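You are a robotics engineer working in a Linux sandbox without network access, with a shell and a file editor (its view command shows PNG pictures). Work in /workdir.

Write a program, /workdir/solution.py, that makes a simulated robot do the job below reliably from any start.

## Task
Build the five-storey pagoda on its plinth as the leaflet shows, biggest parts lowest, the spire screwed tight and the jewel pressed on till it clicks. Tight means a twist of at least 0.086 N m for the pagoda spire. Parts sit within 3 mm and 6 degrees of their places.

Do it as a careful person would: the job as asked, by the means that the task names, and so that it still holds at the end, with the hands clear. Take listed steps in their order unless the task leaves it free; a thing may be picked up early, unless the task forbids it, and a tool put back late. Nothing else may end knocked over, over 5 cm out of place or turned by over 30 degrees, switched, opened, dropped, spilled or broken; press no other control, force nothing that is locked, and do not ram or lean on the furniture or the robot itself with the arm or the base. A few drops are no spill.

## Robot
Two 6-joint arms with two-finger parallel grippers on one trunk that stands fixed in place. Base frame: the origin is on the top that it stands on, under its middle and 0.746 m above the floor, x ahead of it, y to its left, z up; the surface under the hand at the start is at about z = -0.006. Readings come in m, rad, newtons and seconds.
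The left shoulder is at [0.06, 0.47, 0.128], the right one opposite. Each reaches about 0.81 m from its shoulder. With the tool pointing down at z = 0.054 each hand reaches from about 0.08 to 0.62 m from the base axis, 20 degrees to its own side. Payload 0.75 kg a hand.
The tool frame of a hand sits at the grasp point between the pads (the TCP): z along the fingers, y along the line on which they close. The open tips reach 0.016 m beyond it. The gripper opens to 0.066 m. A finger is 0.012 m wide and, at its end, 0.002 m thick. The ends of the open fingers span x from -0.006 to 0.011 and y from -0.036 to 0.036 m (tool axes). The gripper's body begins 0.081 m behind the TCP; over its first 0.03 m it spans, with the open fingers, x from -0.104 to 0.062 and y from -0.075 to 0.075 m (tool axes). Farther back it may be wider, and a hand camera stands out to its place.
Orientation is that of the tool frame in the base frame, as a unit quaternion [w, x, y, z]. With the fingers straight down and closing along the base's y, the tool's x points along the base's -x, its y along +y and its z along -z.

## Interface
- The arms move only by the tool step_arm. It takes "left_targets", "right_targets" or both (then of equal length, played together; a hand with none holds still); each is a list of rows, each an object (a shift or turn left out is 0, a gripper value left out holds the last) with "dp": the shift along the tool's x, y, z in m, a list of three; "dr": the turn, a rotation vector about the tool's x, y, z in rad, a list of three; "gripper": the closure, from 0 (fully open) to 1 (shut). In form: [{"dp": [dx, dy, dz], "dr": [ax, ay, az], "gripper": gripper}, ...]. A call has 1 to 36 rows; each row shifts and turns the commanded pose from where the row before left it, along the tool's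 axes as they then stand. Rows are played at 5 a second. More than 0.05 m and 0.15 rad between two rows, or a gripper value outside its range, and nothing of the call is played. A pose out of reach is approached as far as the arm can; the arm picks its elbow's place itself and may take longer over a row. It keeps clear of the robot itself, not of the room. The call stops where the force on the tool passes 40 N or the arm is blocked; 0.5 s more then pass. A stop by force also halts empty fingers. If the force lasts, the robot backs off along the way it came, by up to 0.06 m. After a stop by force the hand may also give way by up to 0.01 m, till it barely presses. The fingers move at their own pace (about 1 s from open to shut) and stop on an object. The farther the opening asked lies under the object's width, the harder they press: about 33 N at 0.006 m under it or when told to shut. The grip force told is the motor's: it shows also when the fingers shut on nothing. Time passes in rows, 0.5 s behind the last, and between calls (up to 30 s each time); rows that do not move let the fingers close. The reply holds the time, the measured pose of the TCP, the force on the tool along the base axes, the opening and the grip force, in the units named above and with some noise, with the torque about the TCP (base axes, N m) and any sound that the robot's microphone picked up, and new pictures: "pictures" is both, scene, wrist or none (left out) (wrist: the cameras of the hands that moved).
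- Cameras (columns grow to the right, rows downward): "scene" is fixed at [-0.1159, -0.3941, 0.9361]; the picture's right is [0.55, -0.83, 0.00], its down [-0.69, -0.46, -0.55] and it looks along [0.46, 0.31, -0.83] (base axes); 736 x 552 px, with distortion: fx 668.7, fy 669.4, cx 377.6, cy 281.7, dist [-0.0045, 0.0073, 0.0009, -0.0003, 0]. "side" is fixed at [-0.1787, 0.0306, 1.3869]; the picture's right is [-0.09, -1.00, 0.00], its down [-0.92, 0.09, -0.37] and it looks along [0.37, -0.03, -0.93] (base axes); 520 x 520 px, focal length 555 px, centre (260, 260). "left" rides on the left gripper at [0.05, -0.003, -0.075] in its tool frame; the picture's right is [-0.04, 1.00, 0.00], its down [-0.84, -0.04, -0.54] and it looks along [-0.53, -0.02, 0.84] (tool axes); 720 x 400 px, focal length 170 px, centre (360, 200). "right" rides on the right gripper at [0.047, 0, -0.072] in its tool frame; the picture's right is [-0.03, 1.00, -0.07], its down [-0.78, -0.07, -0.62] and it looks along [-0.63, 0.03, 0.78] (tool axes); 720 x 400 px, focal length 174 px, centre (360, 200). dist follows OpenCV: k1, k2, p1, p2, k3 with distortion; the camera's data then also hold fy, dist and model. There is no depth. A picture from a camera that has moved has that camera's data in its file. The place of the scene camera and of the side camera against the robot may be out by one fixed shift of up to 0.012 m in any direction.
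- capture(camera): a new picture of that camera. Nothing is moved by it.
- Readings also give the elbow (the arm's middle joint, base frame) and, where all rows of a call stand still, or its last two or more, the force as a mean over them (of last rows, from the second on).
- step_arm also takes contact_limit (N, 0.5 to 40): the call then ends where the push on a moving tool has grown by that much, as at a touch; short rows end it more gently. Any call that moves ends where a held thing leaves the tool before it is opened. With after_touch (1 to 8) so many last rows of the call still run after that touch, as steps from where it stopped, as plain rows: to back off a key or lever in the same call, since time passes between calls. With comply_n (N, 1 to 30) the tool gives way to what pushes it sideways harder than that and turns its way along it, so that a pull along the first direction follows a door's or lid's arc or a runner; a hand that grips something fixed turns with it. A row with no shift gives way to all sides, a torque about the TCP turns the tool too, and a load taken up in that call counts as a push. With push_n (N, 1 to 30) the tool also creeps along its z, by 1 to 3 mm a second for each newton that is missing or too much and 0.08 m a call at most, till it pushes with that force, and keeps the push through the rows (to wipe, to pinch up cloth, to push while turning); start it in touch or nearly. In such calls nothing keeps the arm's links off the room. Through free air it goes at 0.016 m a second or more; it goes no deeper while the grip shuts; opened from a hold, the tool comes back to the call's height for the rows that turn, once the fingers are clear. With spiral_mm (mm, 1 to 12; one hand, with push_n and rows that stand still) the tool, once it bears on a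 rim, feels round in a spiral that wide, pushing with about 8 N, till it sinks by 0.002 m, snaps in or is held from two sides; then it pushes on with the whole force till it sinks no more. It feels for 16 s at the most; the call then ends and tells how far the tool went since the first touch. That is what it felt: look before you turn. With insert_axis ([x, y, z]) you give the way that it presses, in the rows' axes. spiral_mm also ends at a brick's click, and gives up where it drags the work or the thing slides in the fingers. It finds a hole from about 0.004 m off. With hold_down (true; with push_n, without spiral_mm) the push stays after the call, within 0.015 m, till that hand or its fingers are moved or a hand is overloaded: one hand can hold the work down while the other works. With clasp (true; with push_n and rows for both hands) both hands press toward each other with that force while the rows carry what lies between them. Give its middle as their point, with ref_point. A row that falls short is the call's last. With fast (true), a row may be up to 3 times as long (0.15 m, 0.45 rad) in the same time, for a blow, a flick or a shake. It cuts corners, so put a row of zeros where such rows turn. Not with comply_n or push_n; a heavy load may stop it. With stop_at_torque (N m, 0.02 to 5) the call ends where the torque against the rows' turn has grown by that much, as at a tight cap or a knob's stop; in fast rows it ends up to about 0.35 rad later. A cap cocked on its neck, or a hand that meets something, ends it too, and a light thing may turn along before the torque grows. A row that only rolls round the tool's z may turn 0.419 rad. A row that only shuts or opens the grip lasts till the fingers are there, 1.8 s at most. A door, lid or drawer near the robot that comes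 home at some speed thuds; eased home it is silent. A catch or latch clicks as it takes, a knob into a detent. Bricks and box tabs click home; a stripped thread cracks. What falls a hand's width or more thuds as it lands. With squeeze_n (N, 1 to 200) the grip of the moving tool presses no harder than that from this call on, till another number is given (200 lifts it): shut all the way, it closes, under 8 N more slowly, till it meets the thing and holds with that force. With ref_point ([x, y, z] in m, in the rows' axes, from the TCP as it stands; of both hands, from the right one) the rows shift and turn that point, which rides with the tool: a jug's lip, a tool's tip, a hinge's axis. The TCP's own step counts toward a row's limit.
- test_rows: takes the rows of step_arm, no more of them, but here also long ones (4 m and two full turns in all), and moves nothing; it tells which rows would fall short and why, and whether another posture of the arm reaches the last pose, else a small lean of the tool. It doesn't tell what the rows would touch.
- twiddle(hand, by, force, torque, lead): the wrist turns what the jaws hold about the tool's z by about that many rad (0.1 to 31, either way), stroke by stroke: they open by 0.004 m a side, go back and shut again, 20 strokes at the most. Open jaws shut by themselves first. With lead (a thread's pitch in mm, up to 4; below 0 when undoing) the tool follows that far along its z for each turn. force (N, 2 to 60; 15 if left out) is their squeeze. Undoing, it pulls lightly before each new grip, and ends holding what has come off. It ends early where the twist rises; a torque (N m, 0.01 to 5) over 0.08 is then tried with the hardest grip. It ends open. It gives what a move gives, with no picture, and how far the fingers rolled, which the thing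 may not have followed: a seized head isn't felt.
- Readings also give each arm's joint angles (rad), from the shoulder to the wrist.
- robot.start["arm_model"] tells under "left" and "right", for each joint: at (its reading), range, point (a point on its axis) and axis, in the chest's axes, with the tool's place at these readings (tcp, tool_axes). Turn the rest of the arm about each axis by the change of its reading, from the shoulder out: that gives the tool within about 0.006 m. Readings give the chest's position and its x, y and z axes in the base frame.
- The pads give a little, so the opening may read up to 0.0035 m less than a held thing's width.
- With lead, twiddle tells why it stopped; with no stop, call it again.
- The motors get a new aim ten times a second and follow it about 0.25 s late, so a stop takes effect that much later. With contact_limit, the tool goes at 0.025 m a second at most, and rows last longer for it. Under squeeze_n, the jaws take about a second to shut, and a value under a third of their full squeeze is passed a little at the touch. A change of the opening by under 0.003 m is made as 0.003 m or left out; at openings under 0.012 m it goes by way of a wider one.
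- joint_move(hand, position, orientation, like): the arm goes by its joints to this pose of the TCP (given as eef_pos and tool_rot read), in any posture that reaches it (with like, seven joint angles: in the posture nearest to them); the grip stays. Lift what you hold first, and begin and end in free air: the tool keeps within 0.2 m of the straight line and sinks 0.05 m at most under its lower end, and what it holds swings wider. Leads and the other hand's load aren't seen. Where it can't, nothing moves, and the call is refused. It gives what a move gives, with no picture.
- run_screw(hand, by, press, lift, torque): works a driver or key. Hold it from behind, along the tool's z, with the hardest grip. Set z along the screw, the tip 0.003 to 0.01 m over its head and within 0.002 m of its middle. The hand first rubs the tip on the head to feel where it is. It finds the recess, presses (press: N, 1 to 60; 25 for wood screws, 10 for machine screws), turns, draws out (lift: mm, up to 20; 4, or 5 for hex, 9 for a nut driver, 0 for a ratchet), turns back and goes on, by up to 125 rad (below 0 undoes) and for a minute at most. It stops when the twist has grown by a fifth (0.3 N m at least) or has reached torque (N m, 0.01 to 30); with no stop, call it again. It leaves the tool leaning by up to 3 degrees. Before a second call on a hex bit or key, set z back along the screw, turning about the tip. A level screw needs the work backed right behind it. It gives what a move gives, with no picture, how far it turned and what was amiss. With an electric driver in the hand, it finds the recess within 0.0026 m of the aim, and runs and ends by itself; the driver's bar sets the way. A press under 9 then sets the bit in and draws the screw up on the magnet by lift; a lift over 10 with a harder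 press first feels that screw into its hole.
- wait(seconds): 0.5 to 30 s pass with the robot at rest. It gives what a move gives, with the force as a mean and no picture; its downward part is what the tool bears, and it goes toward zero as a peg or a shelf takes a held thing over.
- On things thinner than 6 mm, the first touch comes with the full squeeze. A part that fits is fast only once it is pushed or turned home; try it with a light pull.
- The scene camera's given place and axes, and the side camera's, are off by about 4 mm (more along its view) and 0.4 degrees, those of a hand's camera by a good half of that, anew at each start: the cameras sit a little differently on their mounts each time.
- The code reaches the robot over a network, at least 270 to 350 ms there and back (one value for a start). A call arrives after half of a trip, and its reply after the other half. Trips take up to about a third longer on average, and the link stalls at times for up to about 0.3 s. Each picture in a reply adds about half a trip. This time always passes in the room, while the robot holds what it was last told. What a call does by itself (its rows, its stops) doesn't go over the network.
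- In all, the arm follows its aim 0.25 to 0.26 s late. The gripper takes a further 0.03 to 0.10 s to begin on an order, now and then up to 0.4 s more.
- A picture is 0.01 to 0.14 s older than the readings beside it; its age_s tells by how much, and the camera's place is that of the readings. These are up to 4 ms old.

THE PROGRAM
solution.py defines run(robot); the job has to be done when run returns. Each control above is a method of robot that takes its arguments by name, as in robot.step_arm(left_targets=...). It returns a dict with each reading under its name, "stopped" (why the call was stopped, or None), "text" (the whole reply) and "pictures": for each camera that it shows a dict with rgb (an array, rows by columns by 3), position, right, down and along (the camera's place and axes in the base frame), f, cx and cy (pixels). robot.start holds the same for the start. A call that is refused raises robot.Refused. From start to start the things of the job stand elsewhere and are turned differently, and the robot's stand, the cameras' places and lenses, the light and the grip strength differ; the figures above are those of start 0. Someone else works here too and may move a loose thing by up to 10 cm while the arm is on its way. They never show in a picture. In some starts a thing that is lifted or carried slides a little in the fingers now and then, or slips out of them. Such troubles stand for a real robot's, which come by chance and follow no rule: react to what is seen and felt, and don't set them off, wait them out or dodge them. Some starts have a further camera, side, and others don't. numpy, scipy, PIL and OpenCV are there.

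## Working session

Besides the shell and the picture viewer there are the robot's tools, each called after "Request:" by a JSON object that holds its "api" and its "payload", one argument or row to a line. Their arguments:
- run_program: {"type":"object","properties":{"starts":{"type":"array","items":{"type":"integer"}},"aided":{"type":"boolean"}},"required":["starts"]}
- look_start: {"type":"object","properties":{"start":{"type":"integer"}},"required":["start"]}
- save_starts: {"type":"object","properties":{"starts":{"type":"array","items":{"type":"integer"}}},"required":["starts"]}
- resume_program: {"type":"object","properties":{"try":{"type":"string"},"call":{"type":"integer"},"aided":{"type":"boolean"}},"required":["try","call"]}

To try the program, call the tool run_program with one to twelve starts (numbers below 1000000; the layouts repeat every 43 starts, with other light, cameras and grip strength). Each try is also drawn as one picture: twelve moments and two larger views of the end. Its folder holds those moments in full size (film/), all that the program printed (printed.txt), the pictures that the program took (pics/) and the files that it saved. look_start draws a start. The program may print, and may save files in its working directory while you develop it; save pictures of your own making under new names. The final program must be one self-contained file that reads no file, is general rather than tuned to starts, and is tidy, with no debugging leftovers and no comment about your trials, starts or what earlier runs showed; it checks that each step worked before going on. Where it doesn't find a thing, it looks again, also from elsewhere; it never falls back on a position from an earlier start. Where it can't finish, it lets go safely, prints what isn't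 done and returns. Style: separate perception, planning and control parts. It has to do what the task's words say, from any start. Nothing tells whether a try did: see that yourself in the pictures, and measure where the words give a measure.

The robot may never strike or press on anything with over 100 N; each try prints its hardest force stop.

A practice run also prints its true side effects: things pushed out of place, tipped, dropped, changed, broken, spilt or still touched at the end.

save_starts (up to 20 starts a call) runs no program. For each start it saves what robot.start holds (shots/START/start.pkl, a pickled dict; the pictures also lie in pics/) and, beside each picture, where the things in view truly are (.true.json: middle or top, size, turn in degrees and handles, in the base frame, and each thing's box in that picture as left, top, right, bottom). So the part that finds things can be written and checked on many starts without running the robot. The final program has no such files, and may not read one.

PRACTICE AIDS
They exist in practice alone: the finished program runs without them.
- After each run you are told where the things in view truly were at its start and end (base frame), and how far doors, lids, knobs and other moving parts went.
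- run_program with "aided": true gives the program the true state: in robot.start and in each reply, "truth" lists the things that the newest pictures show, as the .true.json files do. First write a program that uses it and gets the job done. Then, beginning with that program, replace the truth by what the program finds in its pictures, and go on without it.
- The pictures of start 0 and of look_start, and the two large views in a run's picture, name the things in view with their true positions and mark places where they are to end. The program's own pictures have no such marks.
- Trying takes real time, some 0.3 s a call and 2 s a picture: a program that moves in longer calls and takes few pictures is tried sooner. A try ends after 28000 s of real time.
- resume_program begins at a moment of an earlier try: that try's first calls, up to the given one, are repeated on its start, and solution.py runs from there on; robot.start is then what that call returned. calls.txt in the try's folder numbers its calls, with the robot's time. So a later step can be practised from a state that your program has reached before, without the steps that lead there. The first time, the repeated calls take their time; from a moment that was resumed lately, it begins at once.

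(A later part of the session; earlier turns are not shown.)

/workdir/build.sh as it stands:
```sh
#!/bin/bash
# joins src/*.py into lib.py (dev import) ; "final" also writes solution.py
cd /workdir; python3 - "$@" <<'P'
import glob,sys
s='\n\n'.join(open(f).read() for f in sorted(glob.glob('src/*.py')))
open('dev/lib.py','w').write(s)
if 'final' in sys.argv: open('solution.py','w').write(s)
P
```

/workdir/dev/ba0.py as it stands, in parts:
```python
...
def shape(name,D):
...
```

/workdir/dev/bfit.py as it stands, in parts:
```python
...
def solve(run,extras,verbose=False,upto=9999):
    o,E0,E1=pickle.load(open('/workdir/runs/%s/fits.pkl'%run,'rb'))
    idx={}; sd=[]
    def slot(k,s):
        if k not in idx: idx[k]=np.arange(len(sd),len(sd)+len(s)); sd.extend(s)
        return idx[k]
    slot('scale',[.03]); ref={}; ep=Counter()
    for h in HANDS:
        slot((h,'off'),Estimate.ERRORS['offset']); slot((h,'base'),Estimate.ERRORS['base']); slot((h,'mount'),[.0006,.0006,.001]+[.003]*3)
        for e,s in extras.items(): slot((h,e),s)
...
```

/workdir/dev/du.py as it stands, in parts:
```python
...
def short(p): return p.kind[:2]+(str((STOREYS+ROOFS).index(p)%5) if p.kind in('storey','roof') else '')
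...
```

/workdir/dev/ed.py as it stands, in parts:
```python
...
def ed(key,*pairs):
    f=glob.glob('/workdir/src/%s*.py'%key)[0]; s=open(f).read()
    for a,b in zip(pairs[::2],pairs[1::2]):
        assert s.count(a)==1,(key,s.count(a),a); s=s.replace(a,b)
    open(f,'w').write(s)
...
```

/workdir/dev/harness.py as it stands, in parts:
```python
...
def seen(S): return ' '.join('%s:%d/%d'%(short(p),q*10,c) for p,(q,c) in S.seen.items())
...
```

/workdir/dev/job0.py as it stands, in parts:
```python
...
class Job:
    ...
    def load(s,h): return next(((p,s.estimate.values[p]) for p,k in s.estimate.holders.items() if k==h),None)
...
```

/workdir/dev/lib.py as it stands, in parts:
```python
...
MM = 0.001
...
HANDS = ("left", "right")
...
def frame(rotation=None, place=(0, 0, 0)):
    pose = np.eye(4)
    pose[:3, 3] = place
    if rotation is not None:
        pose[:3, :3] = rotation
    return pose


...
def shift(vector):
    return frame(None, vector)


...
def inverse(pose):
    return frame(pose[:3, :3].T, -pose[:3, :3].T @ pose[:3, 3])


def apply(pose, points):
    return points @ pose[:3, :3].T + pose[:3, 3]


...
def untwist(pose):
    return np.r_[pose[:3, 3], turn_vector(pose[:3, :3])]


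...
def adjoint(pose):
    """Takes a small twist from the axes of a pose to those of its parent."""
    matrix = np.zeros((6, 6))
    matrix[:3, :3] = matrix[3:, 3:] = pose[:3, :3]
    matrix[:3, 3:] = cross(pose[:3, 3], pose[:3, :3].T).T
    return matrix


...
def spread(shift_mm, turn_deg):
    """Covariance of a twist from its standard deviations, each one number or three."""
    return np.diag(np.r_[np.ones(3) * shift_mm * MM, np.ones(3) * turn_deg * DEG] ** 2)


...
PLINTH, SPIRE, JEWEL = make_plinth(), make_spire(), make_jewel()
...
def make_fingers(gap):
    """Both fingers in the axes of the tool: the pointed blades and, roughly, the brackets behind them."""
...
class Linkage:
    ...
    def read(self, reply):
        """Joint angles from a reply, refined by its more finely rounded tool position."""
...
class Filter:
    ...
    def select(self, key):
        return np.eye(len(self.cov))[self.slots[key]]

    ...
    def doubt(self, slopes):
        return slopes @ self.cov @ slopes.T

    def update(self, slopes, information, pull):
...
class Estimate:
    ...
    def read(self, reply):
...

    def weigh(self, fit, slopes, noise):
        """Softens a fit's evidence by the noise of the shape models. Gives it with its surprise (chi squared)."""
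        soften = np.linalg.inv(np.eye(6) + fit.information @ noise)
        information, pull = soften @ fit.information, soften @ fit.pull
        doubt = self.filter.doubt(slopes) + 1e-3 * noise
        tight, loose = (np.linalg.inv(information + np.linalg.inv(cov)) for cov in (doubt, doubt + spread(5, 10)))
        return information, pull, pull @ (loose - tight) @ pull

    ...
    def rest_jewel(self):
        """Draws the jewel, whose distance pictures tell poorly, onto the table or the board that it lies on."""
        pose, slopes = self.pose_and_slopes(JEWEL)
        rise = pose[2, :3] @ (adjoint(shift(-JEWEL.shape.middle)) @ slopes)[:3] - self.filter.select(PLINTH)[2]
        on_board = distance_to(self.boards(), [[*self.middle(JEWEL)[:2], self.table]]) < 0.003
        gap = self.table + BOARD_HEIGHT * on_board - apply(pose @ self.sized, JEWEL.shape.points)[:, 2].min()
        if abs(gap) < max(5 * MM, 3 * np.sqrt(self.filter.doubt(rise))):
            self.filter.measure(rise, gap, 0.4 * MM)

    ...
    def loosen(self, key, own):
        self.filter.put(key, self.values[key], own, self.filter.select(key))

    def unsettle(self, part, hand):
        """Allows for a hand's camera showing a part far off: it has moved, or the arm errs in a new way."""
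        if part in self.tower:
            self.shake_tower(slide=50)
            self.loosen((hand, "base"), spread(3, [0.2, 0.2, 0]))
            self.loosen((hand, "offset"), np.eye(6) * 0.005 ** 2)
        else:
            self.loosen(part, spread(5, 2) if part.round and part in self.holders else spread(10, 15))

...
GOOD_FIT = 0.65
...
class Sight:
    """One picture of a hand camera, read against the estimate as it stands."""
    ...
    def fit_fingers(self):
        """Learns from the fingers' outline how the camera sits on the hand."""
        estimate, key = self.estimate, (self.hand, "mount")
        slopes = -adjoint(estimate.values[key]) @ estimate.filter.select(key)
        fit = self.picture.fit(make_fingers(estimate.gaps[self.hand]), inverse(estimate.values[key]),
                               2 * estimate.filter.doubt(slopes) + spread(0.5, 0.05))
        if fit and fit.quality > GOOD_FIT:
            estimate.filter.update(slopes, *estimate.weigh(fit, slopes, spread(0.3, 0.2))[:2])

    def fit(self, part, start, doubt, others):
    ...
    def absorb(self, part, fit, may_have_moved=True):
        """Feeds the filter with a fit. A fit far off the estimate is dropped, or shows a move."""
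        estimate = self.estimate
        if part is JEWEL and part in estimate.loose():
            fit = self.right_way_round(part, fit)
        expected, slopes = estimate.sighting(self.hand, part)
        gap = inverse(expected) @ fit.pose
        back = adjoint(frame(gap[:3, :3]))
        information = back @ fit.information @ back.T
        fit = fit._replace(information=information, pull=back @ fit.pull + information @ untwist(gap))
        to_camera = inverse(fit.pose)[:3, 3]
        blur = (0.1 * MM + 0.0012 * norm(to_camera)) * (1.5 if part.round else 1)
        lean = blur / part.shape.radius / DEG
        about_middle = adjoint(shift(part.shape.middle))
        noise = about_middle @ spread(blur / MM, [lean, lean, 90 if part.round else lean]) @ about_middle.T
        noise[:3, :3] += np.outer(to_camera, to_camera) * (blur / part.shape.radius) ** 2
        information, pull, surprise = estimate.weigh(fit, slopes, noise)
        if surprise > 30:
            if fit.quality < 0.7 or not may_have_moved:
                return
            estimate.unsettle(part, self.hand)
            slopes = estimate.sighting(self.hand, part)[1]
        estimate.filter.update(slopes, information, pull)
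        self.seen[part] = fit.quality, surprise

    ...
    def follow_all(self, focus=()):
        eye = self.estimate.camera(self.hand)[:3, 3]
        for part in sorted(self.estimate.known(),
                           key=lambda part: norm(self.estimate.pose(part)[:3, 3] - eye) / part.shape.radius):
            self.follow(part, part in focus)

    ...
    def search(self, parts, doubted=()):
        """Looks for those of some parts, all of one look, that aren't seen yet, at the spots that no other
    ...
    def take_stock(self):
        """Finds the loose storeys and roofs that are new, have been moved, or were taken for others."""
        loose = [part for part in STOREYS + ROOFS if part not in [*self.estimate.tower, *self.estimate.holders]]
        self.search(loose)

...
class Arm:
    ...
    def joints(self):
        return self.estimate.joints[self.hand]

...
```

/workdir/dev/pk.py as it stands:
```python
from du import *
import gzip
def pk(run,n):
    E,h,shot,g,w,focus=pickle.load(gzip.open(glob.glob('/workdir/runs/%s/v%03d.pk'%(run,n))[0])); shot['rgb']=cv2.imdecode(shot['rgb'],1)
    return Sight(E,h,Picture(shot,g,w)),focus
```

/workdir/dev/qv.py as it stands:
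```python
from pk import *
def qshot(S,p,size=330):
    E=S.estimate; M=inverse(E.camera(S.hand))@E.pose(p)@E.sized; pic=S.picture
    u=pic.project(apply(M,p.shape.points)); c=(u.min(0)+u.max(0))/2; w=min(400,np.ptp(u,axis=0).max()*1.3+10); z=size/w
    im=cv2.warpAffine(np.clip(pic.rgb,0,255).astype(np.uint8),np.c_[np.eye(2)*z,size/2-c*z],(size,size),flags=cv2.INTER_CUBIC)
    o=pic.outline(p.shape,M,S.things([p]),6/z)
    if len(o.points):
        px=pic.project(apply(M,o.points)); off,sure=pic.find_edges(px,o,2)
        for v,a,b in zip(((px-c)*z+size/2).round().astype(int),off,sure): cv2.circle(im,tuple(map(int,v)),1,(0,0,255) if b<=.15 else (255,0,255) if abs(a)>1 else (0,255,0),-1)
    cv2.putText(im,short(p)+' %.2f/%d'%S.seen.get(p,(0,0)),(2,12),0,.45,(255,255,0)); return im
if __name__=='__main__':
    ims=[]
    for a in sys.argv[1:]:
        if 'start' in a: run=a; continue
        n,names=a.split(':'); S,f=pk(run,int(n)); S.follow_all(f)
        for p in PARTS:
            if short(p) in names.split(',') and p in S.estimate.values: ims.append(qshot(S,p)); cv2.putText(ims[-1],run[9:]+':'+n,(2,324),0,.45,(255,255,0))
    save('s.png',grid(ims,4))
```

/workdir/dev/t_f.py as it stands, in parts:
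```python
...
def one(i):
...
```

```bash
cd /workdir/dev; python3 -c "
from t_f import *
np.set_printoptions(precision=2)
for i in 417,418,425:
    for r in one(i): print(i,*r[1:])
"; cat > t_f2.py <<'EOF'
from pk import *
np.set_printoptions(precision=1)
# how well the final mount suits the fingers, over all logged runs
for d in sorted(glob.glob('/workdir/runs/04[678]_*')+glob.glob('/workdir/runs/05[67]_*')):
    run=d.split('/')[-1]; ns=sorted(int(f.split('/v')[-1][:-3]) for f in glob.glob(d+'/v*.pk')); L=pk(run,ns[-1])[0].estimate; E0=pk(run,ns[0])[0].estimate; out=[]
    for h in HANDS:
        ds=[]
        for n in ns[:16]:
            S=pk(run,n)[0]
            if S.hand!=h or len(ds)>2: continue
            M=L.values[h,'mount']; DW=adjoint(M)@spread([3,3,6],.3)@adjoint(M).T; F=make_fingers(S.estimate.gaps[h])
            f=max((S.picture.fit(F,inverse(M@shift(Y*y*MM)),DW) for y in (-4,0,4)),key=lambda f:f.quality)
            ds.append(np.r_[(apply(M@f.pose,np.array([.004,0,.016]))-[.004,0,.016])*1000,f.quality*100])
        out.append(np.median(ds,0))
    if max(norm(o[:3]) for o in out)>1.0: print(run,*out)
EOF
python3 t_f2.py
```

```text
417 [-0.46  0.59 -1.97 -2.3   4.19 -0.31  0.89] [-0.48  0.59 -1.98 -2.39  4.47 -0.27  0.89] [-0.4   0.57 -1.93 -2.31  3.62 -0.4   0.91]
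417 [ 1.56  2.9   6.76 -2.59 -1.88  0.64  1.  ] [ 1.6   2.89  6.77 -2.57 -2.24  0.63  1.  ] [ 1.52  2.91  6.75 -2.43 -1.47  0.61  1.  ]
418 [-1.86 -0.6  -0.05 -2.49  1.25 -2.19  0.94] [-1.91 -0.6  -0.04 -2.49  1.85 -2.19  0.94] [-1.91 -0.6  -0.05 -2.41  1.8  -2.16  0.94]
418 [ 3.74 -0.64  4.27 -4.87  0.92 -1.09  0.93] [ 3.79 -0.65  4.28 -5.01  0.46 -1.06  0.93] [ 3.75 -0.64  4.28 -4.81  0.82 -1.08  0.93]
425 [-3.36  0.26  1.6   2.06 -0.35 -1.81  0.98] [-3.4   0.26  1.61  2.11  0.02 -1.81  0.98] [-3.41  0.25  1.64  1.97  0.14 -1.82  0.98]
425 [-1.02  0.16  2.51 -1.25 -6.45 -0.46  0.88] [-0.97  0.16  2.52 -1.28 -6.92 -0.43  0.88] [-1.13  0.15  2.55 -1.22 -5.4  -0.57  0.89]
046_start315 [ 1.9  0.6  0.6 91.1] [ 1.2  1.8  0.1 96.7]
046_start329 [ 1.2  0.3 -0.  98.1] [-0.9 -0.6 -0.1 94.3]
046_start349 [-0.2 -0.  -2.1 91.3] [-0.6 -0.3 -1.7 95.3]
046_start350 [ 3.6 -0.2 -1.4 97.4] [-0.6  0.  -0.2 97.5]
046_start352 [ 2.7 -0.9 -2.3 98.2] [-0.1  0.4 -1.3 95.5]
046_start353 [ 1.1 -0.4 -2.1 97.1] [-0.6  0.1 -0.4 96.4]
046_start370 [ 0.1  0.4 -0.2 94. ] [-0.2 -0.3  1.5 96.2]
046_start379 [ 1.6  0.5 -2.8 93.5] [ 0.2 -0.4  0.1 97.1]
046_start384 [-1.9  0.5  1.9 97.3] [-0.3 -0.9 -0.3 96. ]
046_start388 [-0.6 -0.2 -0.4 89.3] [ 1.8 -0.1 -1.3 94.9]
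046_start391 [-2.  -0.7 -0.5 96.3] [-0.9 -0.3 -1.  86.8]
046_start399 [-0.4 -1.2  0.5 98. ] [-1.3  0.1  0.6 98.8]
047_start305 [-1.  -0.1  2.  97.5] [-1.   0.2 -1.1 94.9]
047_start322 [-0.4 -0.3 -1.8 92.9] [ 0.6 -0.   1.1 89.9]
047_start327 [ -1.9  -0.3   0.2 100. ] [ 0.3  0.7 -0.4 97.1]
047_start330 [ 1.  -0.8  0.  97.5] [-1.4  0.4  0.3 93.4]
047_start338 [ 0.7 -0.1  0.7 93.4] [-0.7 -0.3 -1.1 91.5]
047_start340 [ 0.7 -2.3  0.5 90.4] [ 0.7  0.4 -1.3 94.9]
047_start349 [ 0.1 -0.1 -2.4 91.3] [-0.5 -0.3 -1.9 95.9]
047_start358 [-1.1  0.3  0.2 95.5] [-0.4  1.  -1.7 87.7]
047_start360 [ 1.2 -0.6 -0.3 94.7] [-1.6  0.7 -2.5 92.9]
047_start377 [-0.5  0.3  1.3 98.1] [-0.1  0.2 -0.8 93.5]
048_start400 [ 0.   0.5  3.2 94.1] [ 0.7 -0.1 -1.4 90.3]
048_start402 [-1.8  0.2 -0.2 90.7] [ 0.7  0.4 -1.4 95.9]
048_start403 [-0.4 -0.8 -0.3 92.7] [-1.2  0.5 -0.2 98.5]
048_start404 [ 0.   0.3 -1.9 92.9] [-0.5 -0.4  0.3 96.1]
048_start405 [-0.6 -0.1 -1.2 92.2] [ 0.1  0.3 -0.1 96.2]
048_start406 [-2.3  0.2  1.4 95.7] [-1.5 -0.4 -1.  92.7]
048_start407 [ 1.2 -0.6  0.6 93.3] [-0.9  0.1  0.7 94.8]
048_start408 [-0.6 -0.1  0.3 92.6] [-0.2  0.6  1.2 91.6]
048_start409 [ 0.1 -0.1  0.6 96.9] [-1.  -0.6 -1.  98.6]
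048_start410 [-0.9  2.5 -0.1 98.1] [-0.5  1.   0.4 91.1]
048_start411 [-0.4 -0.2  0.1 91.8] [ 2.8  0.  -0.2 97. ]
056_start412 [ 0.6 -1.6  2.4 94.8] [-0.8 -0.1  0.3 90.4]
056_start413 [ 2.2 -0.1 -2.4 92.7] [-0.6  0.3 -2.2 96.9]
056_start414 [-1.3  0.4 -2.  94.2] [-0.6 -0.3 -0.4 97.2]
056_start415 [-0.9 -0.7  1.8 93.1] [-0.  -0.1 -0.6 96.3]
056_start416 [-2.2  0.5  1.5 95.9] [-0.7 -0.1  0.8 91.9]
056_start417 [-0.5  0.   1.2 95.6] [ 3.2 -0.2 -0.2 95.5]
056_start418 [-0.3  0.7 -0.2 96.9] [ 0.9 -1.2 -1.4 91.3]
056_start419 [ 0.8  0.7 -1.4 87.7] [-1.1  0.4 -1.4 96.1]
056_start420 [-0.5 -0.1  2.  93.5] [ 0.1  0.4  0.2 92.6]
056_start421 [ 1.4 -0.8 -1.6 91.7] [-0.7  0.5 -0.5 97.1]
056_start422 [ 1.1 -0.3  0.4 93.4] [-0.2  0.4  0.3 94.8]
056_start423 [-0.1 -0.7  0.6 96.3] [-1.   0.5  0.7 81.5]
057_start417 [-0.5  0.1  1.3 96.8] [ 2.7 -0.1 -0.1 97.4]
057_start423 [-0.1 -0.6  0.6 96.3] [-1.5  0.6  1.  83.2]
057_start424 [ 0.1  0.6 -4.1 90.6] [-1.7 -0.3 -0.3 90.8]
057_start425 [ 0.3  2.2 -0.9 91.2] [-0.   0.4 -0.6 95.2]
057_start426 [-0.4  0.3  1.9 89.9] [-1.   0.5 -0.5 91.4]
057_start427 [-0.8 -0.2  2.5 97.1] [ 0.4  0.4 -0.6 97.4]
057_start428 [-1.1 -0.2  0.3 96.8] [ 0.4  0.  -0.5 96.6]
057_start429 [ 0.3 -0.6 -0.8 97.7] [-1.8 -0.2  0.4 97.1]
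057_start430 [ 0.4  0.1 -0.4 92.5] [ 0.7  0.2 -0.7 95. ]
057_start431 [ 0.9  0.1 -1.7 90.5] [-1.3 -0.4 -3.3 97. ]
057_start432 [-1.8 -0.2  0.1 93.9] [ 0.6  0.4 -0.5 89.2]
057_start433 [-1.1  0.5  0.5 89.6] [-1.  -0.3 -2.2 97. ]
```

```bash
cd /workdir; cp -r src dev/src_057; cat dev/ed.py; cd dev; python3 - <<'EOF'
from ed import *
ed('30','''    def weigh(self, fit, slopes, noise):
        """Softens a fit's evidence by the noise of the shape models. Gives it with its surprise (chi squared)."""
        soften = np.linalg.inv(np.eye(6) + fit.information @ noise)
        information, pull = soften @ fit.information, soften @ fit.pull
''','''    def weigh(self, fit, expected, slopes, noise):
        """A fit's evidence on a twist from the expected pose, softened by the noise of the shape models,
        and its surprise (chi squared)."""
        gap = inverse(expected) @ fit.pose
        back = adjoint(frame(gap[:3, :3]))
        information = back @ fit.information @ back.T
        soften = np.linalg.inv(np.eye(6) + information @ noise)
        information, pull = soften @ information, soften @ (back @ fit.pull + information @ untwist(gap))
''','''            self.loosen((hand, "base"), spread(3, [0.2, 0.2, 0]))
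            self.loosen((hand, "offset"), np.eye(6) * 0.005 ** 2)
''','''            self.loosen((hand, "play"), spread(2, 0.3))
''','''it has moved, or the arm errs in a new way.''','''it has moved, or the arm errs in this posture.''',
'''        if abs(gap) < max(5 * MM, 3 * np.sqrt(self.filter.doubt(rise))):
''','''        if -gap < max(5 * MM, 3 * np.sqrt(self.filter.doubt(rise))):
''')
ed('35','''        slopes = -adjoint(estimate.values[key]) @ estimate.filter.select(key)
        fit = self.picture.fit(make_fingers(estimate.gaps[self.hand]), inverse(estimate.values[key]),
                               2 * estimate.filter.doubt(slopes) + spread(0.5, 0.05))
        if fit and fit.quality > GOOD_FIT:
            estimate.filter.update(slopes, *estimate.weigh(fit, slopes, spread(0.3, 0.2))[:2])
''','''        expected, slopes = inverse(estimate.values[key]), -adjoint(estimate.values[key]) @ estimate.filter.select(key)
        fits = [self.picture.fit(make_fingers(estimate.gaps[self.hand]), shift(Y * down) @ expected,
                                 2 * estimate.filter.doubt(slopes) + spread(2, 0.2)) for down in (-0.003, 0, 0.003)]
        fit = max(filter(None, fits), key=lambda fit: fit.quality, default=None)
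        if fit and fit.quality > 0.75:
            estimate.filter.update(slopes, *estimate.weigh(fit, expected, slopes, spread(0.5, 0.3))[:2])
''','''        gap = inverse(expected) @ fit.pose
        back = adjoint(frame(gap[:3, :3]))
        information = back @ fit.information @ back.T
        fit = fit._replace(information=information, pull=back @ fit.pull + information @ untwist(gap))
''','','estimate.weigh(fit, slopes, noise)','estimate.weigh(fit, expected, slopes, noise)')
EOF
cd ..; ./build.sh; cd dev; cat > t_f3.py <<'EOF'
from pk import *
import bfit
from multiprocessing import Pool
np.set_printoptions(precision=1)
def one(run):
    d='/workdir/runs/'+run; ns=sorted(int(f.split('/v')[-1][:-3]) for f in glob.glob(d+'/v*.pk')); E=pk(run,ns[0])[0].estimate; M0={h:E.values[h,'mount'] for h in HANDS}; cnt=Counter(); txt=''
    end=[int(l.split()[0]) for l in open(d+'/say.txt') if ' scale ' in l][0]; per={h:[] for h in HANDS}
    for n in ns:
        if n>end: break
        S0=pk(run,n)[0]; h=S0.hand
        rep={}
        for k in HANDS: E.links[k].read=lambda r,k=k: S0.estimate.joints[k]; rep[k+'_finger_gap']=S0.estimate.gaps[k]
        E.read(rep); S=Sight(E,h,S0.picture); S.follow_all(); cnt[h]+=1
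        if cnt[h]<=4:
            S.fit_fingers(); S.search([PLINTH])
            f=S.picture.fit(make_fingers(E.gaps[h]),inverse(E.values[h,'mount']),spread(2,.3)); per[h].append((apply(f.pose,np.array([.004,0,.016]))))
        else: S.take_stock()
        txt+=' '+','.join('%d'%c for q,c in S.seen.values())
    return run+' %.3f'%E.scale+''.join(' | %s %s tip %s sd %s'%(untwist(inverse(M0[h])@E.values[h,'mount'])[:3]*1000,E.values[h,'offset']*1000,(apply(E.values[h,'mount'],np.mean(per[h],0))-[.004,0,.016])*1000,np.std(per[h],0)*1000) for h in HANDS)+'\n   '+txt
with Pool(2) as P:
    for r in P.map(one,sys.argv[1:]): print(r)
EOF
python3 t_f3.py 057_start417 056_start418 057_start424 057_start431 057_start425 046_start350 046_start349 046_start391
```

```text
import glob
def ed(key,*pairs):
    f=glob.glob('/workdir/src/%s*.py'%key)[0]; s=open(f).read()
    for a,b in zip(pairs[::2],pairs[1::2]):
        assert s.count(a)==1,(key,s.count(a),a); s=s.replace(a,b)
    open(f,'w').write(s)
def span(key,a,b,new):
    "replace from a up to (not including) b"
    f=glob.glob('/workdir/src/%s*.py'%key)[0]; s=open(f).read(); assert s.count(a)==1,(key,s.count(a),a); i=s.index(a); j=s.index(b,i+1) if b else len(s)
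    open(f,'w').write(s[:i]+new+s[j:])
057_start417 1.053 | [-0.5  0.5 -2. ] [ 16.   -6.   20.3 -13.8  -4.1 -24.3] tip [-0.1 -0.  -0. ] sd [0.  0.  0.1] | [1.1 2.6 6.5] [ -1.4  -3.5   4.7  36.8 -33.  -56.3] tip [ 0.1 -0.1 -0.1] sd [0.1 0.1 0.1]
    1 14 16 25 0,0 7,3,2,0,0 7,11 9 7,14 5,8 4,4,2 14,1,1 0,0 5,0,0,0 4,2,0,1,0 0
056_start418 1.042 | [-1.7 -0.5  0. ] [  2.9  -1.9 -11.9 -32.6  -0.9 -41.3] tip [-0.1 -0.1  0. ] sd [0.  0.  0.1] | [ 3.5 -0.7  4.3] [-3.6 -3.7 -7.8  1.8 17.8 -3. ] tip [ 0.  -0.2 -0.1] sd [0. 0. 0.]
    1 7 9 2 7,0,0 4,4,0,0 5,3,1,0 1,0 1 23,3,1,6 4,3,1 3,2,1 0,0 1,1,0,0,0 1,0,4,0,0 0,1
057_start424 1.008 | [-1.7 -2.7  5.7] [-28.    3.5   8.4  75.4  -3.3 -62.4] tip [-0.1 -0.  -0.1] sd [0. 0. 0.] | [ 1.6 -2.4 -3. ] [ -5.1   0.3  -0.8   4.3  47.5 -36.5] tip [-0.2  0.   0. ] sd [0. 0. 0.]
    5 10 6 15 0,0 9,3,5,0 1,1,4,2,0 1,0,1 3,1,0 8,2,0,1,3 1,3,0 0,1,0 0,0,0,0,0,0 1,0,0,0,0 0,0,1 5
057_start431 1.000 | [-0.4 -0.2  3.3] [ 8.5 -2.  10.4 -3.1  9.2 58. ] tip [-0.1 -0.1 -0. ] sd [0.  0.  0.1] | [ 1.9 -3.8  3.3] [ 21.4   1.   -2.7 -32.2 -31.2 -23.7] tip [-0.1  0.  -0.1] sd [0.1 0.  0.1]
    0 12 9 2 0,0 3,1,4,0 1,1,4,0 1,16 5,6 3,1,0 1,1,1 3,2,1 0,0,0,0 4,1,0,1,1,0,0 0,0,2,1,4,0 8,1,0
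057_start425 0.987 | [-3.2  0.4  1.6] [-17.   -2.9   1.1  80.2  39.2 -38.9] tip [-0.2  0.   0. ] sd [0.  0.  0.1] | [-1.1 -0.1  2.7] [-1.3 -0.4 -8.  31.8 33.5 31.4] tip [ 0. -0. -0.] sd [0. 0. 0.]
    5 7 14 15 18,0 1,6,0,0 2,0,7,1,0 2,1,7 5 21,1,1,1 9,2,3 4,2,2,0 0,0,0 0,1,0,0,0 0,0,1,0 3,2
046_start350 1.009 | [-0.6  1.8  4.5] [ 17.6   5.7  -4.1 -48.1  -7.8  14.5] tip [ 0. -0.  0.] sd [0.1 0.  0. ] | [-0.3 -0.8 -1.2] [ -7.   -3.2   8.5  29.4 -26.8  28.7] tip [-0.   0.  -0.1] sd [0.  0.  0.1]
    0 7 5 2 0,0 3,2,0 4,0 0 15 23,44 13,0,2 16,3,1 0,0,0,0 4,3,0,1,2,0,0 7,1,0,5,1,3 6,1,1
046_start349 1.036 | [-0.1 -1.2  2.7] [-23.8  -2.   20.2  58.9 -43.6 -14.6] tip [ 0.  -0.1 -0.2] sd [0.  0.  0.1] | [ 1.3 -1.6  4. ] [  4.9   3.6  12.  -33.2   4.5 -18.9] tip [-0.2 -0.1 -0. ] sd [0. 0. 0.]
    6 10 13 13 0 9,11,0,0 2,3,9 4,0 3,3,0 2,2,1,1 2,0,0 3,2,0 1,0,0,0,0 4,0,1,11,1,0,0 12,0,0 
046_start391 1.027 | [ 0.9 -1.5 -2.5] [ -8.3   1.9  -2.9  -9.1 -10.4  52. ] tip [ 0.  -0.  -0.1] sd [0.1 0.  0.1] | [ 1.5 -2.5  0.1] [  3.2   0.5   2.8 -41.5  36.4  43.3] tip [-0.1 -0.  -0. ] sd [0. 0. 0.]
    0 4 9 7 0 1,0,0 2,4,0 1 1,4 7,9,0,2 5,1,1 2,1,2 8,0,0,0 4,0,2,0,0,0,0 19,0,0,0,1 1,0
```

```bash
cd /workdir/dev; cat > t_b2.py <<'EOF'
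from pk import *
import bfit
from multiprocessing import Pool
np.set_printoptions(precision=2)
def one(run):
    f='/workdir/runs/%s/fits.pkl'%run; o,E0,E1=pickle.load(open(f,'rb'))
    for h in HANDS:
        for n in sorted({d['n'] for d in o if d['hand']==h})[:4]:
            S=pk(run,n)[0]; E0.gaps=S.estimate.gaps; Sight(E0,h,S.picture).fit_fingers()
        E1.values[h,'mount']=E0.values[h,'mount']
    bfit.pickle=type('P',(),{'load':staticmethod(lambda f:(o,E0,E1))})
    bfit.solve(run,{},False,9999); bfit.pickle=pickle
    out=[]
    for d in o:
        if d['c']<60:
            eye=inverse(d['pose'])[:3,3]; r=(adjoint(shift(-d['part'].shape.middle))@d['raw'])[:3]
            out.append((PARTS.index(d['part']),d['tower'],norm(eye),100*r@eye/norm(eye)**2,d['c'],d['n']))
    return out
with Pool(2) as P: R=np.array(sum(P.map(one,'056_start417 056_start418 057_start424 057_start431 057_start425'.split()),[]))
for i in range(11):
    for t in (0,1):
        r=R[(R[:,0]==i)&(R[:,1]==t)]
        print(short(PARTS[i]),t,*['| n %3d bias%% %5.2f sd %.2f chi %4.1f'%(len(q),q[:,3].mean(),q[:,3].std(),q[:,4].mean()) for q in (r[r[:,2]<.17],r[r[:,2]>=.17]) if len(q)])
r=R[(R[:,0]==0)&(R[:,5]<28)]; print('early plinth',len(r),r[:,3].mean(),r[:,3].std(),r[:,4].mean())
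EOF
python3 t_b2.py
```

```text
056 417           cost  433 n 193 scale 1.062 [  9.94   5.81   2.8  -12.68   6.3  -24.79] [ -5.06  -6.87   7.06  37.37 -31.62 -58.74]
056 418           cost  911 n 211 scale 1.045 [  5.08  -1.7   -5.59 -34.06  -5.06 -38.76] [-5.1  -5.91 -4.4   1.09 18.89 -5.61]
057 431           cost  449 n 196 scale 1.002 [10.53 -0.47  6.31 -4.28 13.32 59.  ] [ 20.97  -1.48  -4.33 -30.96 -27.63 -25.48]
057 424           cost  553 n 242 scale 1.007 [-23.72   4.87  -2.16  72.28   7.98 -62.02] [ -3.24   1.05  -3.39   5.07  52.57 -38.07]
057 425           cost 1067 n 284 scale 0.994 [-14.91  -4.96  -5.25  75.94  44.45 -37.52] [-2.5  -1.04 -6.16 33.66 33.89 27.78]
pl 0
pl 1 | n   8 bias%  0.17 sd 0.14 chi  1.8 | n 154 bias%  0.39 sd 0.52 chi  6.1
st0 0 | n  10 bias% -0.03 sd 0.20 chi  0.7 | n  15 bias% -0.02 sd 0.41 chi  1.4
st0 1 | n  22 bias%  0.35 sd 0.34 chi  0.9
ro0 0 | n  15 bias% -0.00 sd 0.10 chi  0.5 | n  23 bias% -0.10 sd 0.44 chi  1.0
ro0 1 | n   7 bias%  0.15 sd 0.11 chi  4.7 | n  84 bias%  0.13 sd 0.26 chi  0.8
st1 0 | n  14 bias% -0.03 sd 0.18 chi  0.9 | n  26 bias% -0.08 sd 0.23 chi  1.0
st1 1 | n   1 bias%  0.51 sd 0.00 chi  2.4 | n  15 bias%  0.09 sd 0.28 chi  1.4
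ro1 0 | n  15 bias%  0.04 sd 0.12 chi  0.6 | n  62 bias% -0.09 sd 0.50 chi  1.5
ro1 1 | n   7 bias%  0.05 sd 0.13 chi  1.5 | n  33 bias%  0.16 sd 0.16 chi  1.2
st2 0 | n  11 bias% -0.10 sd 0.20 chi  0.7 | n  22 bias%  0.02 sd 0.32 chi 17.4
st2 1 | n   2 bias% -0.07 sd 0.15 chi  2.6 | n  18 bias%  0.11 sd 0.28 chi  1.1
ro2 0 | n  15 bias%  0.00 sd 0.18 chi  0.7 | n  54 bias% -0.09 sd 0.43 chi  1.0
ro2 1 | n  15 bias%  0.02 sd 0.12 chi  2.0 | n  36 bias%  0.11 sd 0.22 chi  1.9
st3 0 | n  16 bias%  0.04 sd 0.29 chi  1.0 | n  52 bias%  0.03 sd 0.45 chi  1.0
st3 1 | n   3 bias% -0.65 sd 0.22 chi  1.5 | n   9 bias% -0.03 sd 0.19 chi  1.1
ro3 0 | n  11 bias% -0.01 sd 0.11 chi  0.5 | n  45 bias% -0.09 sd 0.34 chi  3.2
ro3 1 | n  17 bias% -0.06 sd 0.20 chi  1.1 | n  27 bias%  0.11 sd 0.28 chi  2.0
st4 0 | n  24 bias% -0.37 sd 0.32 chi  1.0 | n  60 bias%  0.09 sd 0.44 chi  0.8
st4 1 | n   5 bias% -1.02 sd 0.19 chi  3.1 | n   9 bias% -0.13 sd 0.23 chi  1.3
ro4 0 | n  17 bias%  0.02 sd 0.15 chi  1.2 | n 102 bias%  0.04 sd 0.30 chi  0.8
ro4 1 | n   9 bias%  0.83 sd 1.36 chi  2.9 | n  11 bias%  0.22 sd 0.34 chi  2.2
early plinth 49 0.6157072024454153 0.678655462725618 10.271509546862035
```

```bash
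cd /workdir; diff -r dev/src_057 src; sed -n '/^class Arm/,/^class Body/p' src/50_control.py | sed -n '/def settle/,$p' | head -75; ls runs | tail -2
```

```text
diff -r dev/src_057/30_estimate.py src/30_estimate.py
178,181c178,185
<     def weigh(self, fit, slopes, noise):
<         """Softens a fit's evidence by the noise of the shape models. Gives it with its surprise (chi squared)."""
<         soften = np.linalg.inv(np.eye(6) + fit.information @ noise)
<         information, pull = soften @ fit.information, soften @ fit.pull
---
>     def weigh(self, fit, expected, slopes, noise):
>         """A fit's evidence on a twist from the expected pose, softened by the noise of the shape models,
>         and its surprise (chi squared)."""
>         gap = inverse(expected) @ fit.pose
>         back = adjoint(frame(gap[:3, :3]))
>         information = back @ fit.information @ back.T
>         soften = np.linalg.inv(np.eye(6) + information @ noise)
>         information, pull = soften @ information, soften @ (back @ fit.pull + information @ untwist(gap))
203c207
<         if abs(gap) < max(5 * MM, 3 * np.sqrt(self.filter.doubt(rise))):
---
>         if -gap < max(5 * MM, 3 * np.sqrt(self.filter.doubt(rise))):
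219c223
<         """Allows for a hand's camera showing a part far off: it has moved, or the arm errs in a new way."""
---
>         """Allows for a hand's camera showing a part far off: it has moved, or the arm errs in this posture."""
222,223c226
<             self.loosen((hand, "base"), spread(3, [0.2, 0.2, 0]))
<             self.loosen((hand, "offset"), np.eye(6) * 0.005 ** 2)
---
>             self.loosen((hand, "play"), spread(2, 0.3))
diff -r dev/src_057/35_sight.py src/35_sight.py
49,53c49,54
<         slopes = -adjoint(estimate.values[key]) @ estimate.filter.select(key)
<         fit = self.picture.fit(make_fingers(estimate.gaps[self.hand]), inverse(estimate.values[key]),
<                                2 * estimate.filter.doubt(slopes) + spread(0.5, 0.05))
<         if fit and fit.quality > GOOD_FIT:
<             estimate.filter.update(slopes, *estimate.weigh(fit, slopes, spread(0.3, 0.2))[:2])
---
>         expected, slopes = inverse(estimate.values[key]), -adjoint(estimate.values[key]) @ estimate.filter.select(key)
>         fits = [self.picture.fit(make_fingers(estimate.gaps[self.hand]), shift(Y * down) @ expected,
>                                  2 * estimate.filter.doubt(slopes) + spread(2, 0.2)) for down in (-0.003, 0, 0.003)]
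>         fit = max(filter(None, fits), key=lambda fit: fit.quality, default=None)
>         if fit and fit.quality > 0.75:
>             estimate.filter.update(slopes, *estimate.weigh(fit, expected, slopes, spread(0.5, 0.3))[:2])
78,81d78
<         gap = inverse(expected) @ fit.pose
<         back = adjoint(frame(gap[:3, :3]))
<         information = back @ fit.information @ back.T
<         fit = fit._replace(information=information, pull=back @ fit.pull + information @ untwist(gap))
88c85
<         information, pull, surprise = estimate.weigh(fit, slopes, noise)
---
>         information, pull, surprise = estimate.weigh(fit, expected, slopes, noise)
    def settle(self, goal, allowed, carried=np.eye(4), tries=5):
        """Corrects until a frame that rides on the tool is within `allowed` (a twist in base axes), or is borne."""
        for _ in range(tries):
            miss = self.miss(goal, carried) / allowed
            if max(norm(miss[:3]), norm(miss[3:])) < 1 or self.bearing > 2.5:
                return
            if norm(miss[3:]) < 1:
                self.nudge(goal, carried, allowed)
            else:
                self.glide(goal, 0.005)

    def lower(self, goal, carried, lowest, step):
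        """Goes straight down over a goal, step by step, till something bears the tool or it is at the height
        `lowest`. Gives the height over the goal that is left."""
        height, stalls = -self.miss(goal, carried)[2], 0
        while height > lowest:
            aim = shift(Z * max(lowest - 0.0015, height - step)) @ goal
            reply = self.nudge(aim, carried, leeway(0.5, 0.8, 1.2, 1.2), free=False)
            before, height = height, -self.miss(goal, carried)[2]
            stalled = before - height < 0.7 * MM
            stalls += stalled
            if reply["cut short"] or self.bearing > (1.8 if stalled else 6):
                break
            if stalls == 10:
                self.anchor()  # near its own body the robot cuts small steps short without a word
                break
        return height

    def press(self, goal, carried, more):
        """Presses down harder by `more` newtons, and stays over the goal while the joints give."""
        slopes = adjoint(frame((self.tool @ carried)[:3, :3]) @ inverse(carried)) @ self.link.jacobian(self.joints)[1]
        change = (0.8 * np.linalg.solve(slopes, self.miss(goal, carried) * [1, 1, 0, 1, 1, 1])
                  - more * slopes[2] / self.STIFFNESS)
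        aim = self.link.solve(self.command)
        return self.play([self.link.forward(aim + change * share) for share in (0.5, 1)], free=False)

    def permits(self, goal):
        """Asks the robot whether it would let the tool go to a pose, with the fingers as they are."""
        target = self.estimate.joints_for(self.hand, goal)
        if target is None:
            return False
        poses = [self.command, *map(self.link.forward, np.linspace(self.joints, target, 4)[1:])]
        steps = [untwist(inverse(before) @ after).tolist() for before, after in zip(poses, poses[1:])]
        reply = self.ask(self.robot.test_rows, [{"dp": step[:3], "dr": step[3:]} for step in steps])
        return "fall short" not in reply["text"]

    def open_to(self, gap):
        return self.call([{"gripper": float(np.clip(1 - gap / FULL_GAP, 0, 1))}])


class Body:
057_start432
057_start433
```

```bash
cd /workdir; awk '$1>=36 && $1<=135' runs/057_start425/say.txt | grep -v "settle\|permits\|search | not" | cut -c1-150 | head -48; grep -E "watch|inspect|STEP (sq|insp|press)" runs/057_start427/say.txt | tail -7 | cut -c1-170
```

```text
36 look r ro3:9/2 st1:9/2 |
36 search st1[-0.9 10.5  3.4] 1/0 ro3[-1.6 10.5  1.5] 1/0 | not st0 st2 st3 st4 ro0 ro1 ro2 ro4
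36 search sp[-2.  12.8 -0.3] 95/96 | not
36 scale 0.991 {'left': array([1.01, 0.95, 0.92]), 'right': array([1.09, 1.07, 1.02])} {'left': np.float64(0.380568265914917), 'right': np.float64(0.3
36 leaflet [ 0.64  0.08 -0.01] -92.0 {'name': 'pagoda leaflet', 'centre': [0.64, 0.06, 0.124], 'size': [0.42, 0.193, 0.265], 'yaw': -91.0, 'tilt': 0, 
36 STEP put the biggest storey on 0 t 146.3
36 pick (np.float64(1.3), 'right', 15, 40, False)
39 look r st0:9/1 ro3:8/1 st2:9/0 st3:7/0 st1:8/0 st4:9/0 | st0[-1.5 10.1  1.8] 0/0
39 search st0[-1.5 10.1  1.8] 0/0 st1[-1.1 10.5  2.9] 1/0 st2[-2.7  9.9  2.2] 10/9 st3[-1.4 10.7  2.2] 0/0 st4[-2.  11.2  2.8] 1/0 ro3[-2.  10.8  1.8]
41 look r st0:9/1 ro3:8/1 st2:9/1 st3:7/1 st1:8/1 st4:9/0 | st0[-1.7 10.1  1.8] 0/0
41 search st0[-1.7 10.1  1.8] 0/0 st1[-1.1 10.5  2.8] 0/0 st2[-2.8  9.8  2.3] 10/9 st3[-1.5 10.8  2.1] 0/0 st4[-2.1 11.2  2.7] 1/0 ro3[-2.  10.9  1.7]
48 look r st0:8/15 ro3:8/0 st3:9/0 | st0[-1.7  9.6  2.4] 0/0
48 held [ 0.3  0.8 -0.4 -8.2 -9.6  6.4] gap -0.9
50 look r st0:9/3 ro0:6/1 ro1:7/5 ro4:7/0 | st0[-4.1  7.5  2.4] 1/1 pl[-2.6  9.5  3.6] 0/0 UNSEEN
50 PRINT Trying to put the biggest storey on: the tower is not where it was.
50 STEP free the hands t 184.2
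55 lower [-2.1 -2.1 -8.8 -8.3 14.8 -4. ] b 8.4
57 STEP put the biggest storey on 1 t 208.7
61 look r pl:9/10 ro1:9/5 ro0:10/1 ro2:9/3 | pl[-2.6  9.1  3.5] 0/0
63 look r pl:8/7 ro0:9/1 ro1:9/1 sp:8/1 | pl[-2.5  9.5  3.3] 0/0
65 look r pl:9/1 ro3:9/7 st2:8/6 st3:9/6 |  UNSEEN
65 search st0[-0.5  7.6  1.1] 1/0 | not
67 look r st0:9/1 ro3:6/0 st2:9/1 st1:9/1 st4:9/0 | st0[-0.9  8.2  0.9] 1/0
67 search st0[-0.9  8.2  0.9] 1/0 | not
69 pick (np.float64(1.6), 'right', 15, 40, False)
72 look r st0:9/4 st2:9/8 | st0[-0.6  8.2  1.1] 1/0
72 search st0[-0.6  8.2  1.1] 1/0 st2[-2.1  9.1  1.7] 10/9 | not st1 st3 st4 ro0 ro1 ro2 ro3 ro4
74 look r st0:9/1 st2:9/2 | st0[-0.5  8.2  1.1] 1/0
74 search st0[-0.5  8.2  1.1] 1/0 st2[-2.1  9.   1.8] 9/9 | not st1 st3 st4 ro0 ro1 ro2 ro3 ro4
79 look r st0:8/10 st2:9/2 | st0[-0.7  8.2  0.5] 0/0
79 held [ 0.8  0.6 -0.6 -4.   0.1  3.5] gap -0.9
82 look r st0:8/2 ro0:6/1 ro1:6/5 ro4:8/0 | st0[-3.8  8.5  2.3] 1/1 pl[-2.6  9.9  3.9] 0/0 UNSEEN
82 PRINT Trying to put the biggest storey on: the tower is not where it was.
82 STEP free the hands t 283.6
91 lower [-0.7 -1.4  3.8  4.   1.1  4.4] b 12.2
93 STEP put the biggest storey on 2 t 312.4
96 look r pl:9/5 ro0:9/1 ro1:9/0 ro4:8/0 | pl[-2.7 10.   3.8] 0/0
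98 look r pl:8/7 ro0:9/0 ro3:9/2 ro1:9/1 ro2:9/0 st3:9/0 sp:10/0 st1:8/0 st4:7/1 | pl[-2.7 10.1  3.6] 0/0
101 look r ro3:10/0 st2:8/2 st3:7/1 st4:8/1 |  UNSEEN
101 search st0[-0.6  7.6  2. ] 0/0 | not
103 look r st0:9/7 pl:8/4 ro3:7/5 st2:9/2 st3:9/0 st1:9/0 st4:9/0 | st0[-0.4  8.8  1. ] 0/0
103 search st0[-0.4  8.8  1. ] 0/0 | not
106 pick (np.float64(1.8), 'right', 15, 40, False)
109 look r st0:9/2 ro3:10/0 st2:8/2 st3:8/0 st4:8/0 sp:9/0 | st0[-0.6  8.6  1.2] 0/0
109 search st0[-0.6  8.6  1.2] 0/0 st2[-2.1  9.   1.6] 9/9 st3[-0.9 10.   2. ] 0/0 st4[-1.5 10.6  2.6] 1/0 ro3[-1.7 10.1  1.5] 1/0 | not st1 ro0 ro1 r
111 look r st0:8/0 st3:8/0 st4:9/1 sp:9/0 | st0[-0.5  8.6  1.3] 0/0
116 look r st0:8/4 ro3:6/1 st2:9/1 st3:8/1 st4:8/0 sp:9/0 | st0[-0.2  8.1  1.1] 0/0
116 held [ 0.2  0.4 -0.9 -4.6 -5.7  3.7] gap -1.0
523 watch [-2. -4. -6. -4. -1.] [-1, -1, -3, -4, -4, -6, -6, -6, -5, -2] (117.0, 84.0, [0.229, 0.302]) h -0.2
528 watch [-2. -4. -6. -4. -2.] [-1, -1, -3, -3, -4, -6, -5, -5, -6, -2] (117.0, 83.0, [0.229, 0.302]) h 0.0
530 STEP square the storeys up 0 t 1317.2
543 watch [-1. -2. -3. -1.  1.] [-1, -1, -3, -3, -3, -5, -1, -2, -3, 0] (117.0, 85.0, [0.229, 0.302]) h -0.1
581 STEP press the jewel till it clicks 0 t 1424.0
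599 STEP inspect the pagoda 0 t 1461.3
602 inspect [-2. -3. -4. -2. -0.] [-1, -1, -3, -3, -2, -5, -1, -2, -3, 0] (117.0, 86.0, [0.229, 0.302]) h -0.1
```

```bash
cd /workdir/dev; grep -h "tower is not where" ../runs/04[678]_*/say.txt ../runs/05[67]_*/say.txt -H -B1 | grep look | cut -c9-170; python3 qv.py 057_start425 050:pl 082:pl 061:pl 063:pl
```

```text
046_start329/say.txt-586 look r je:6/1 | je[-4.6 -4.  -3.2] 0/0
057_start417/say.txt-407 look r sp:7/10 | sp[-3.9  9.   6.3] 0/0 ro4[-1.6  0.9  1.8] 0/0 UNSEEN
057_start425/say.txt-50 look r st0:9/3 ro0:6/1 ro1:7/5 ro4:7/0 | st0[-4.1  7.5  2.4] 1/1 pl[-2.6  9.5  3.6] 0/0 UNSEEN
057_start425/say.txt-82 look r st0:8/2 ro0:6/1 ro1:6/5 ro4:8/0 | st0[-3.8  8.5  2.3] 1/1 pl[-2.6  9.9  3.9] 0/0 UNSEEN
```

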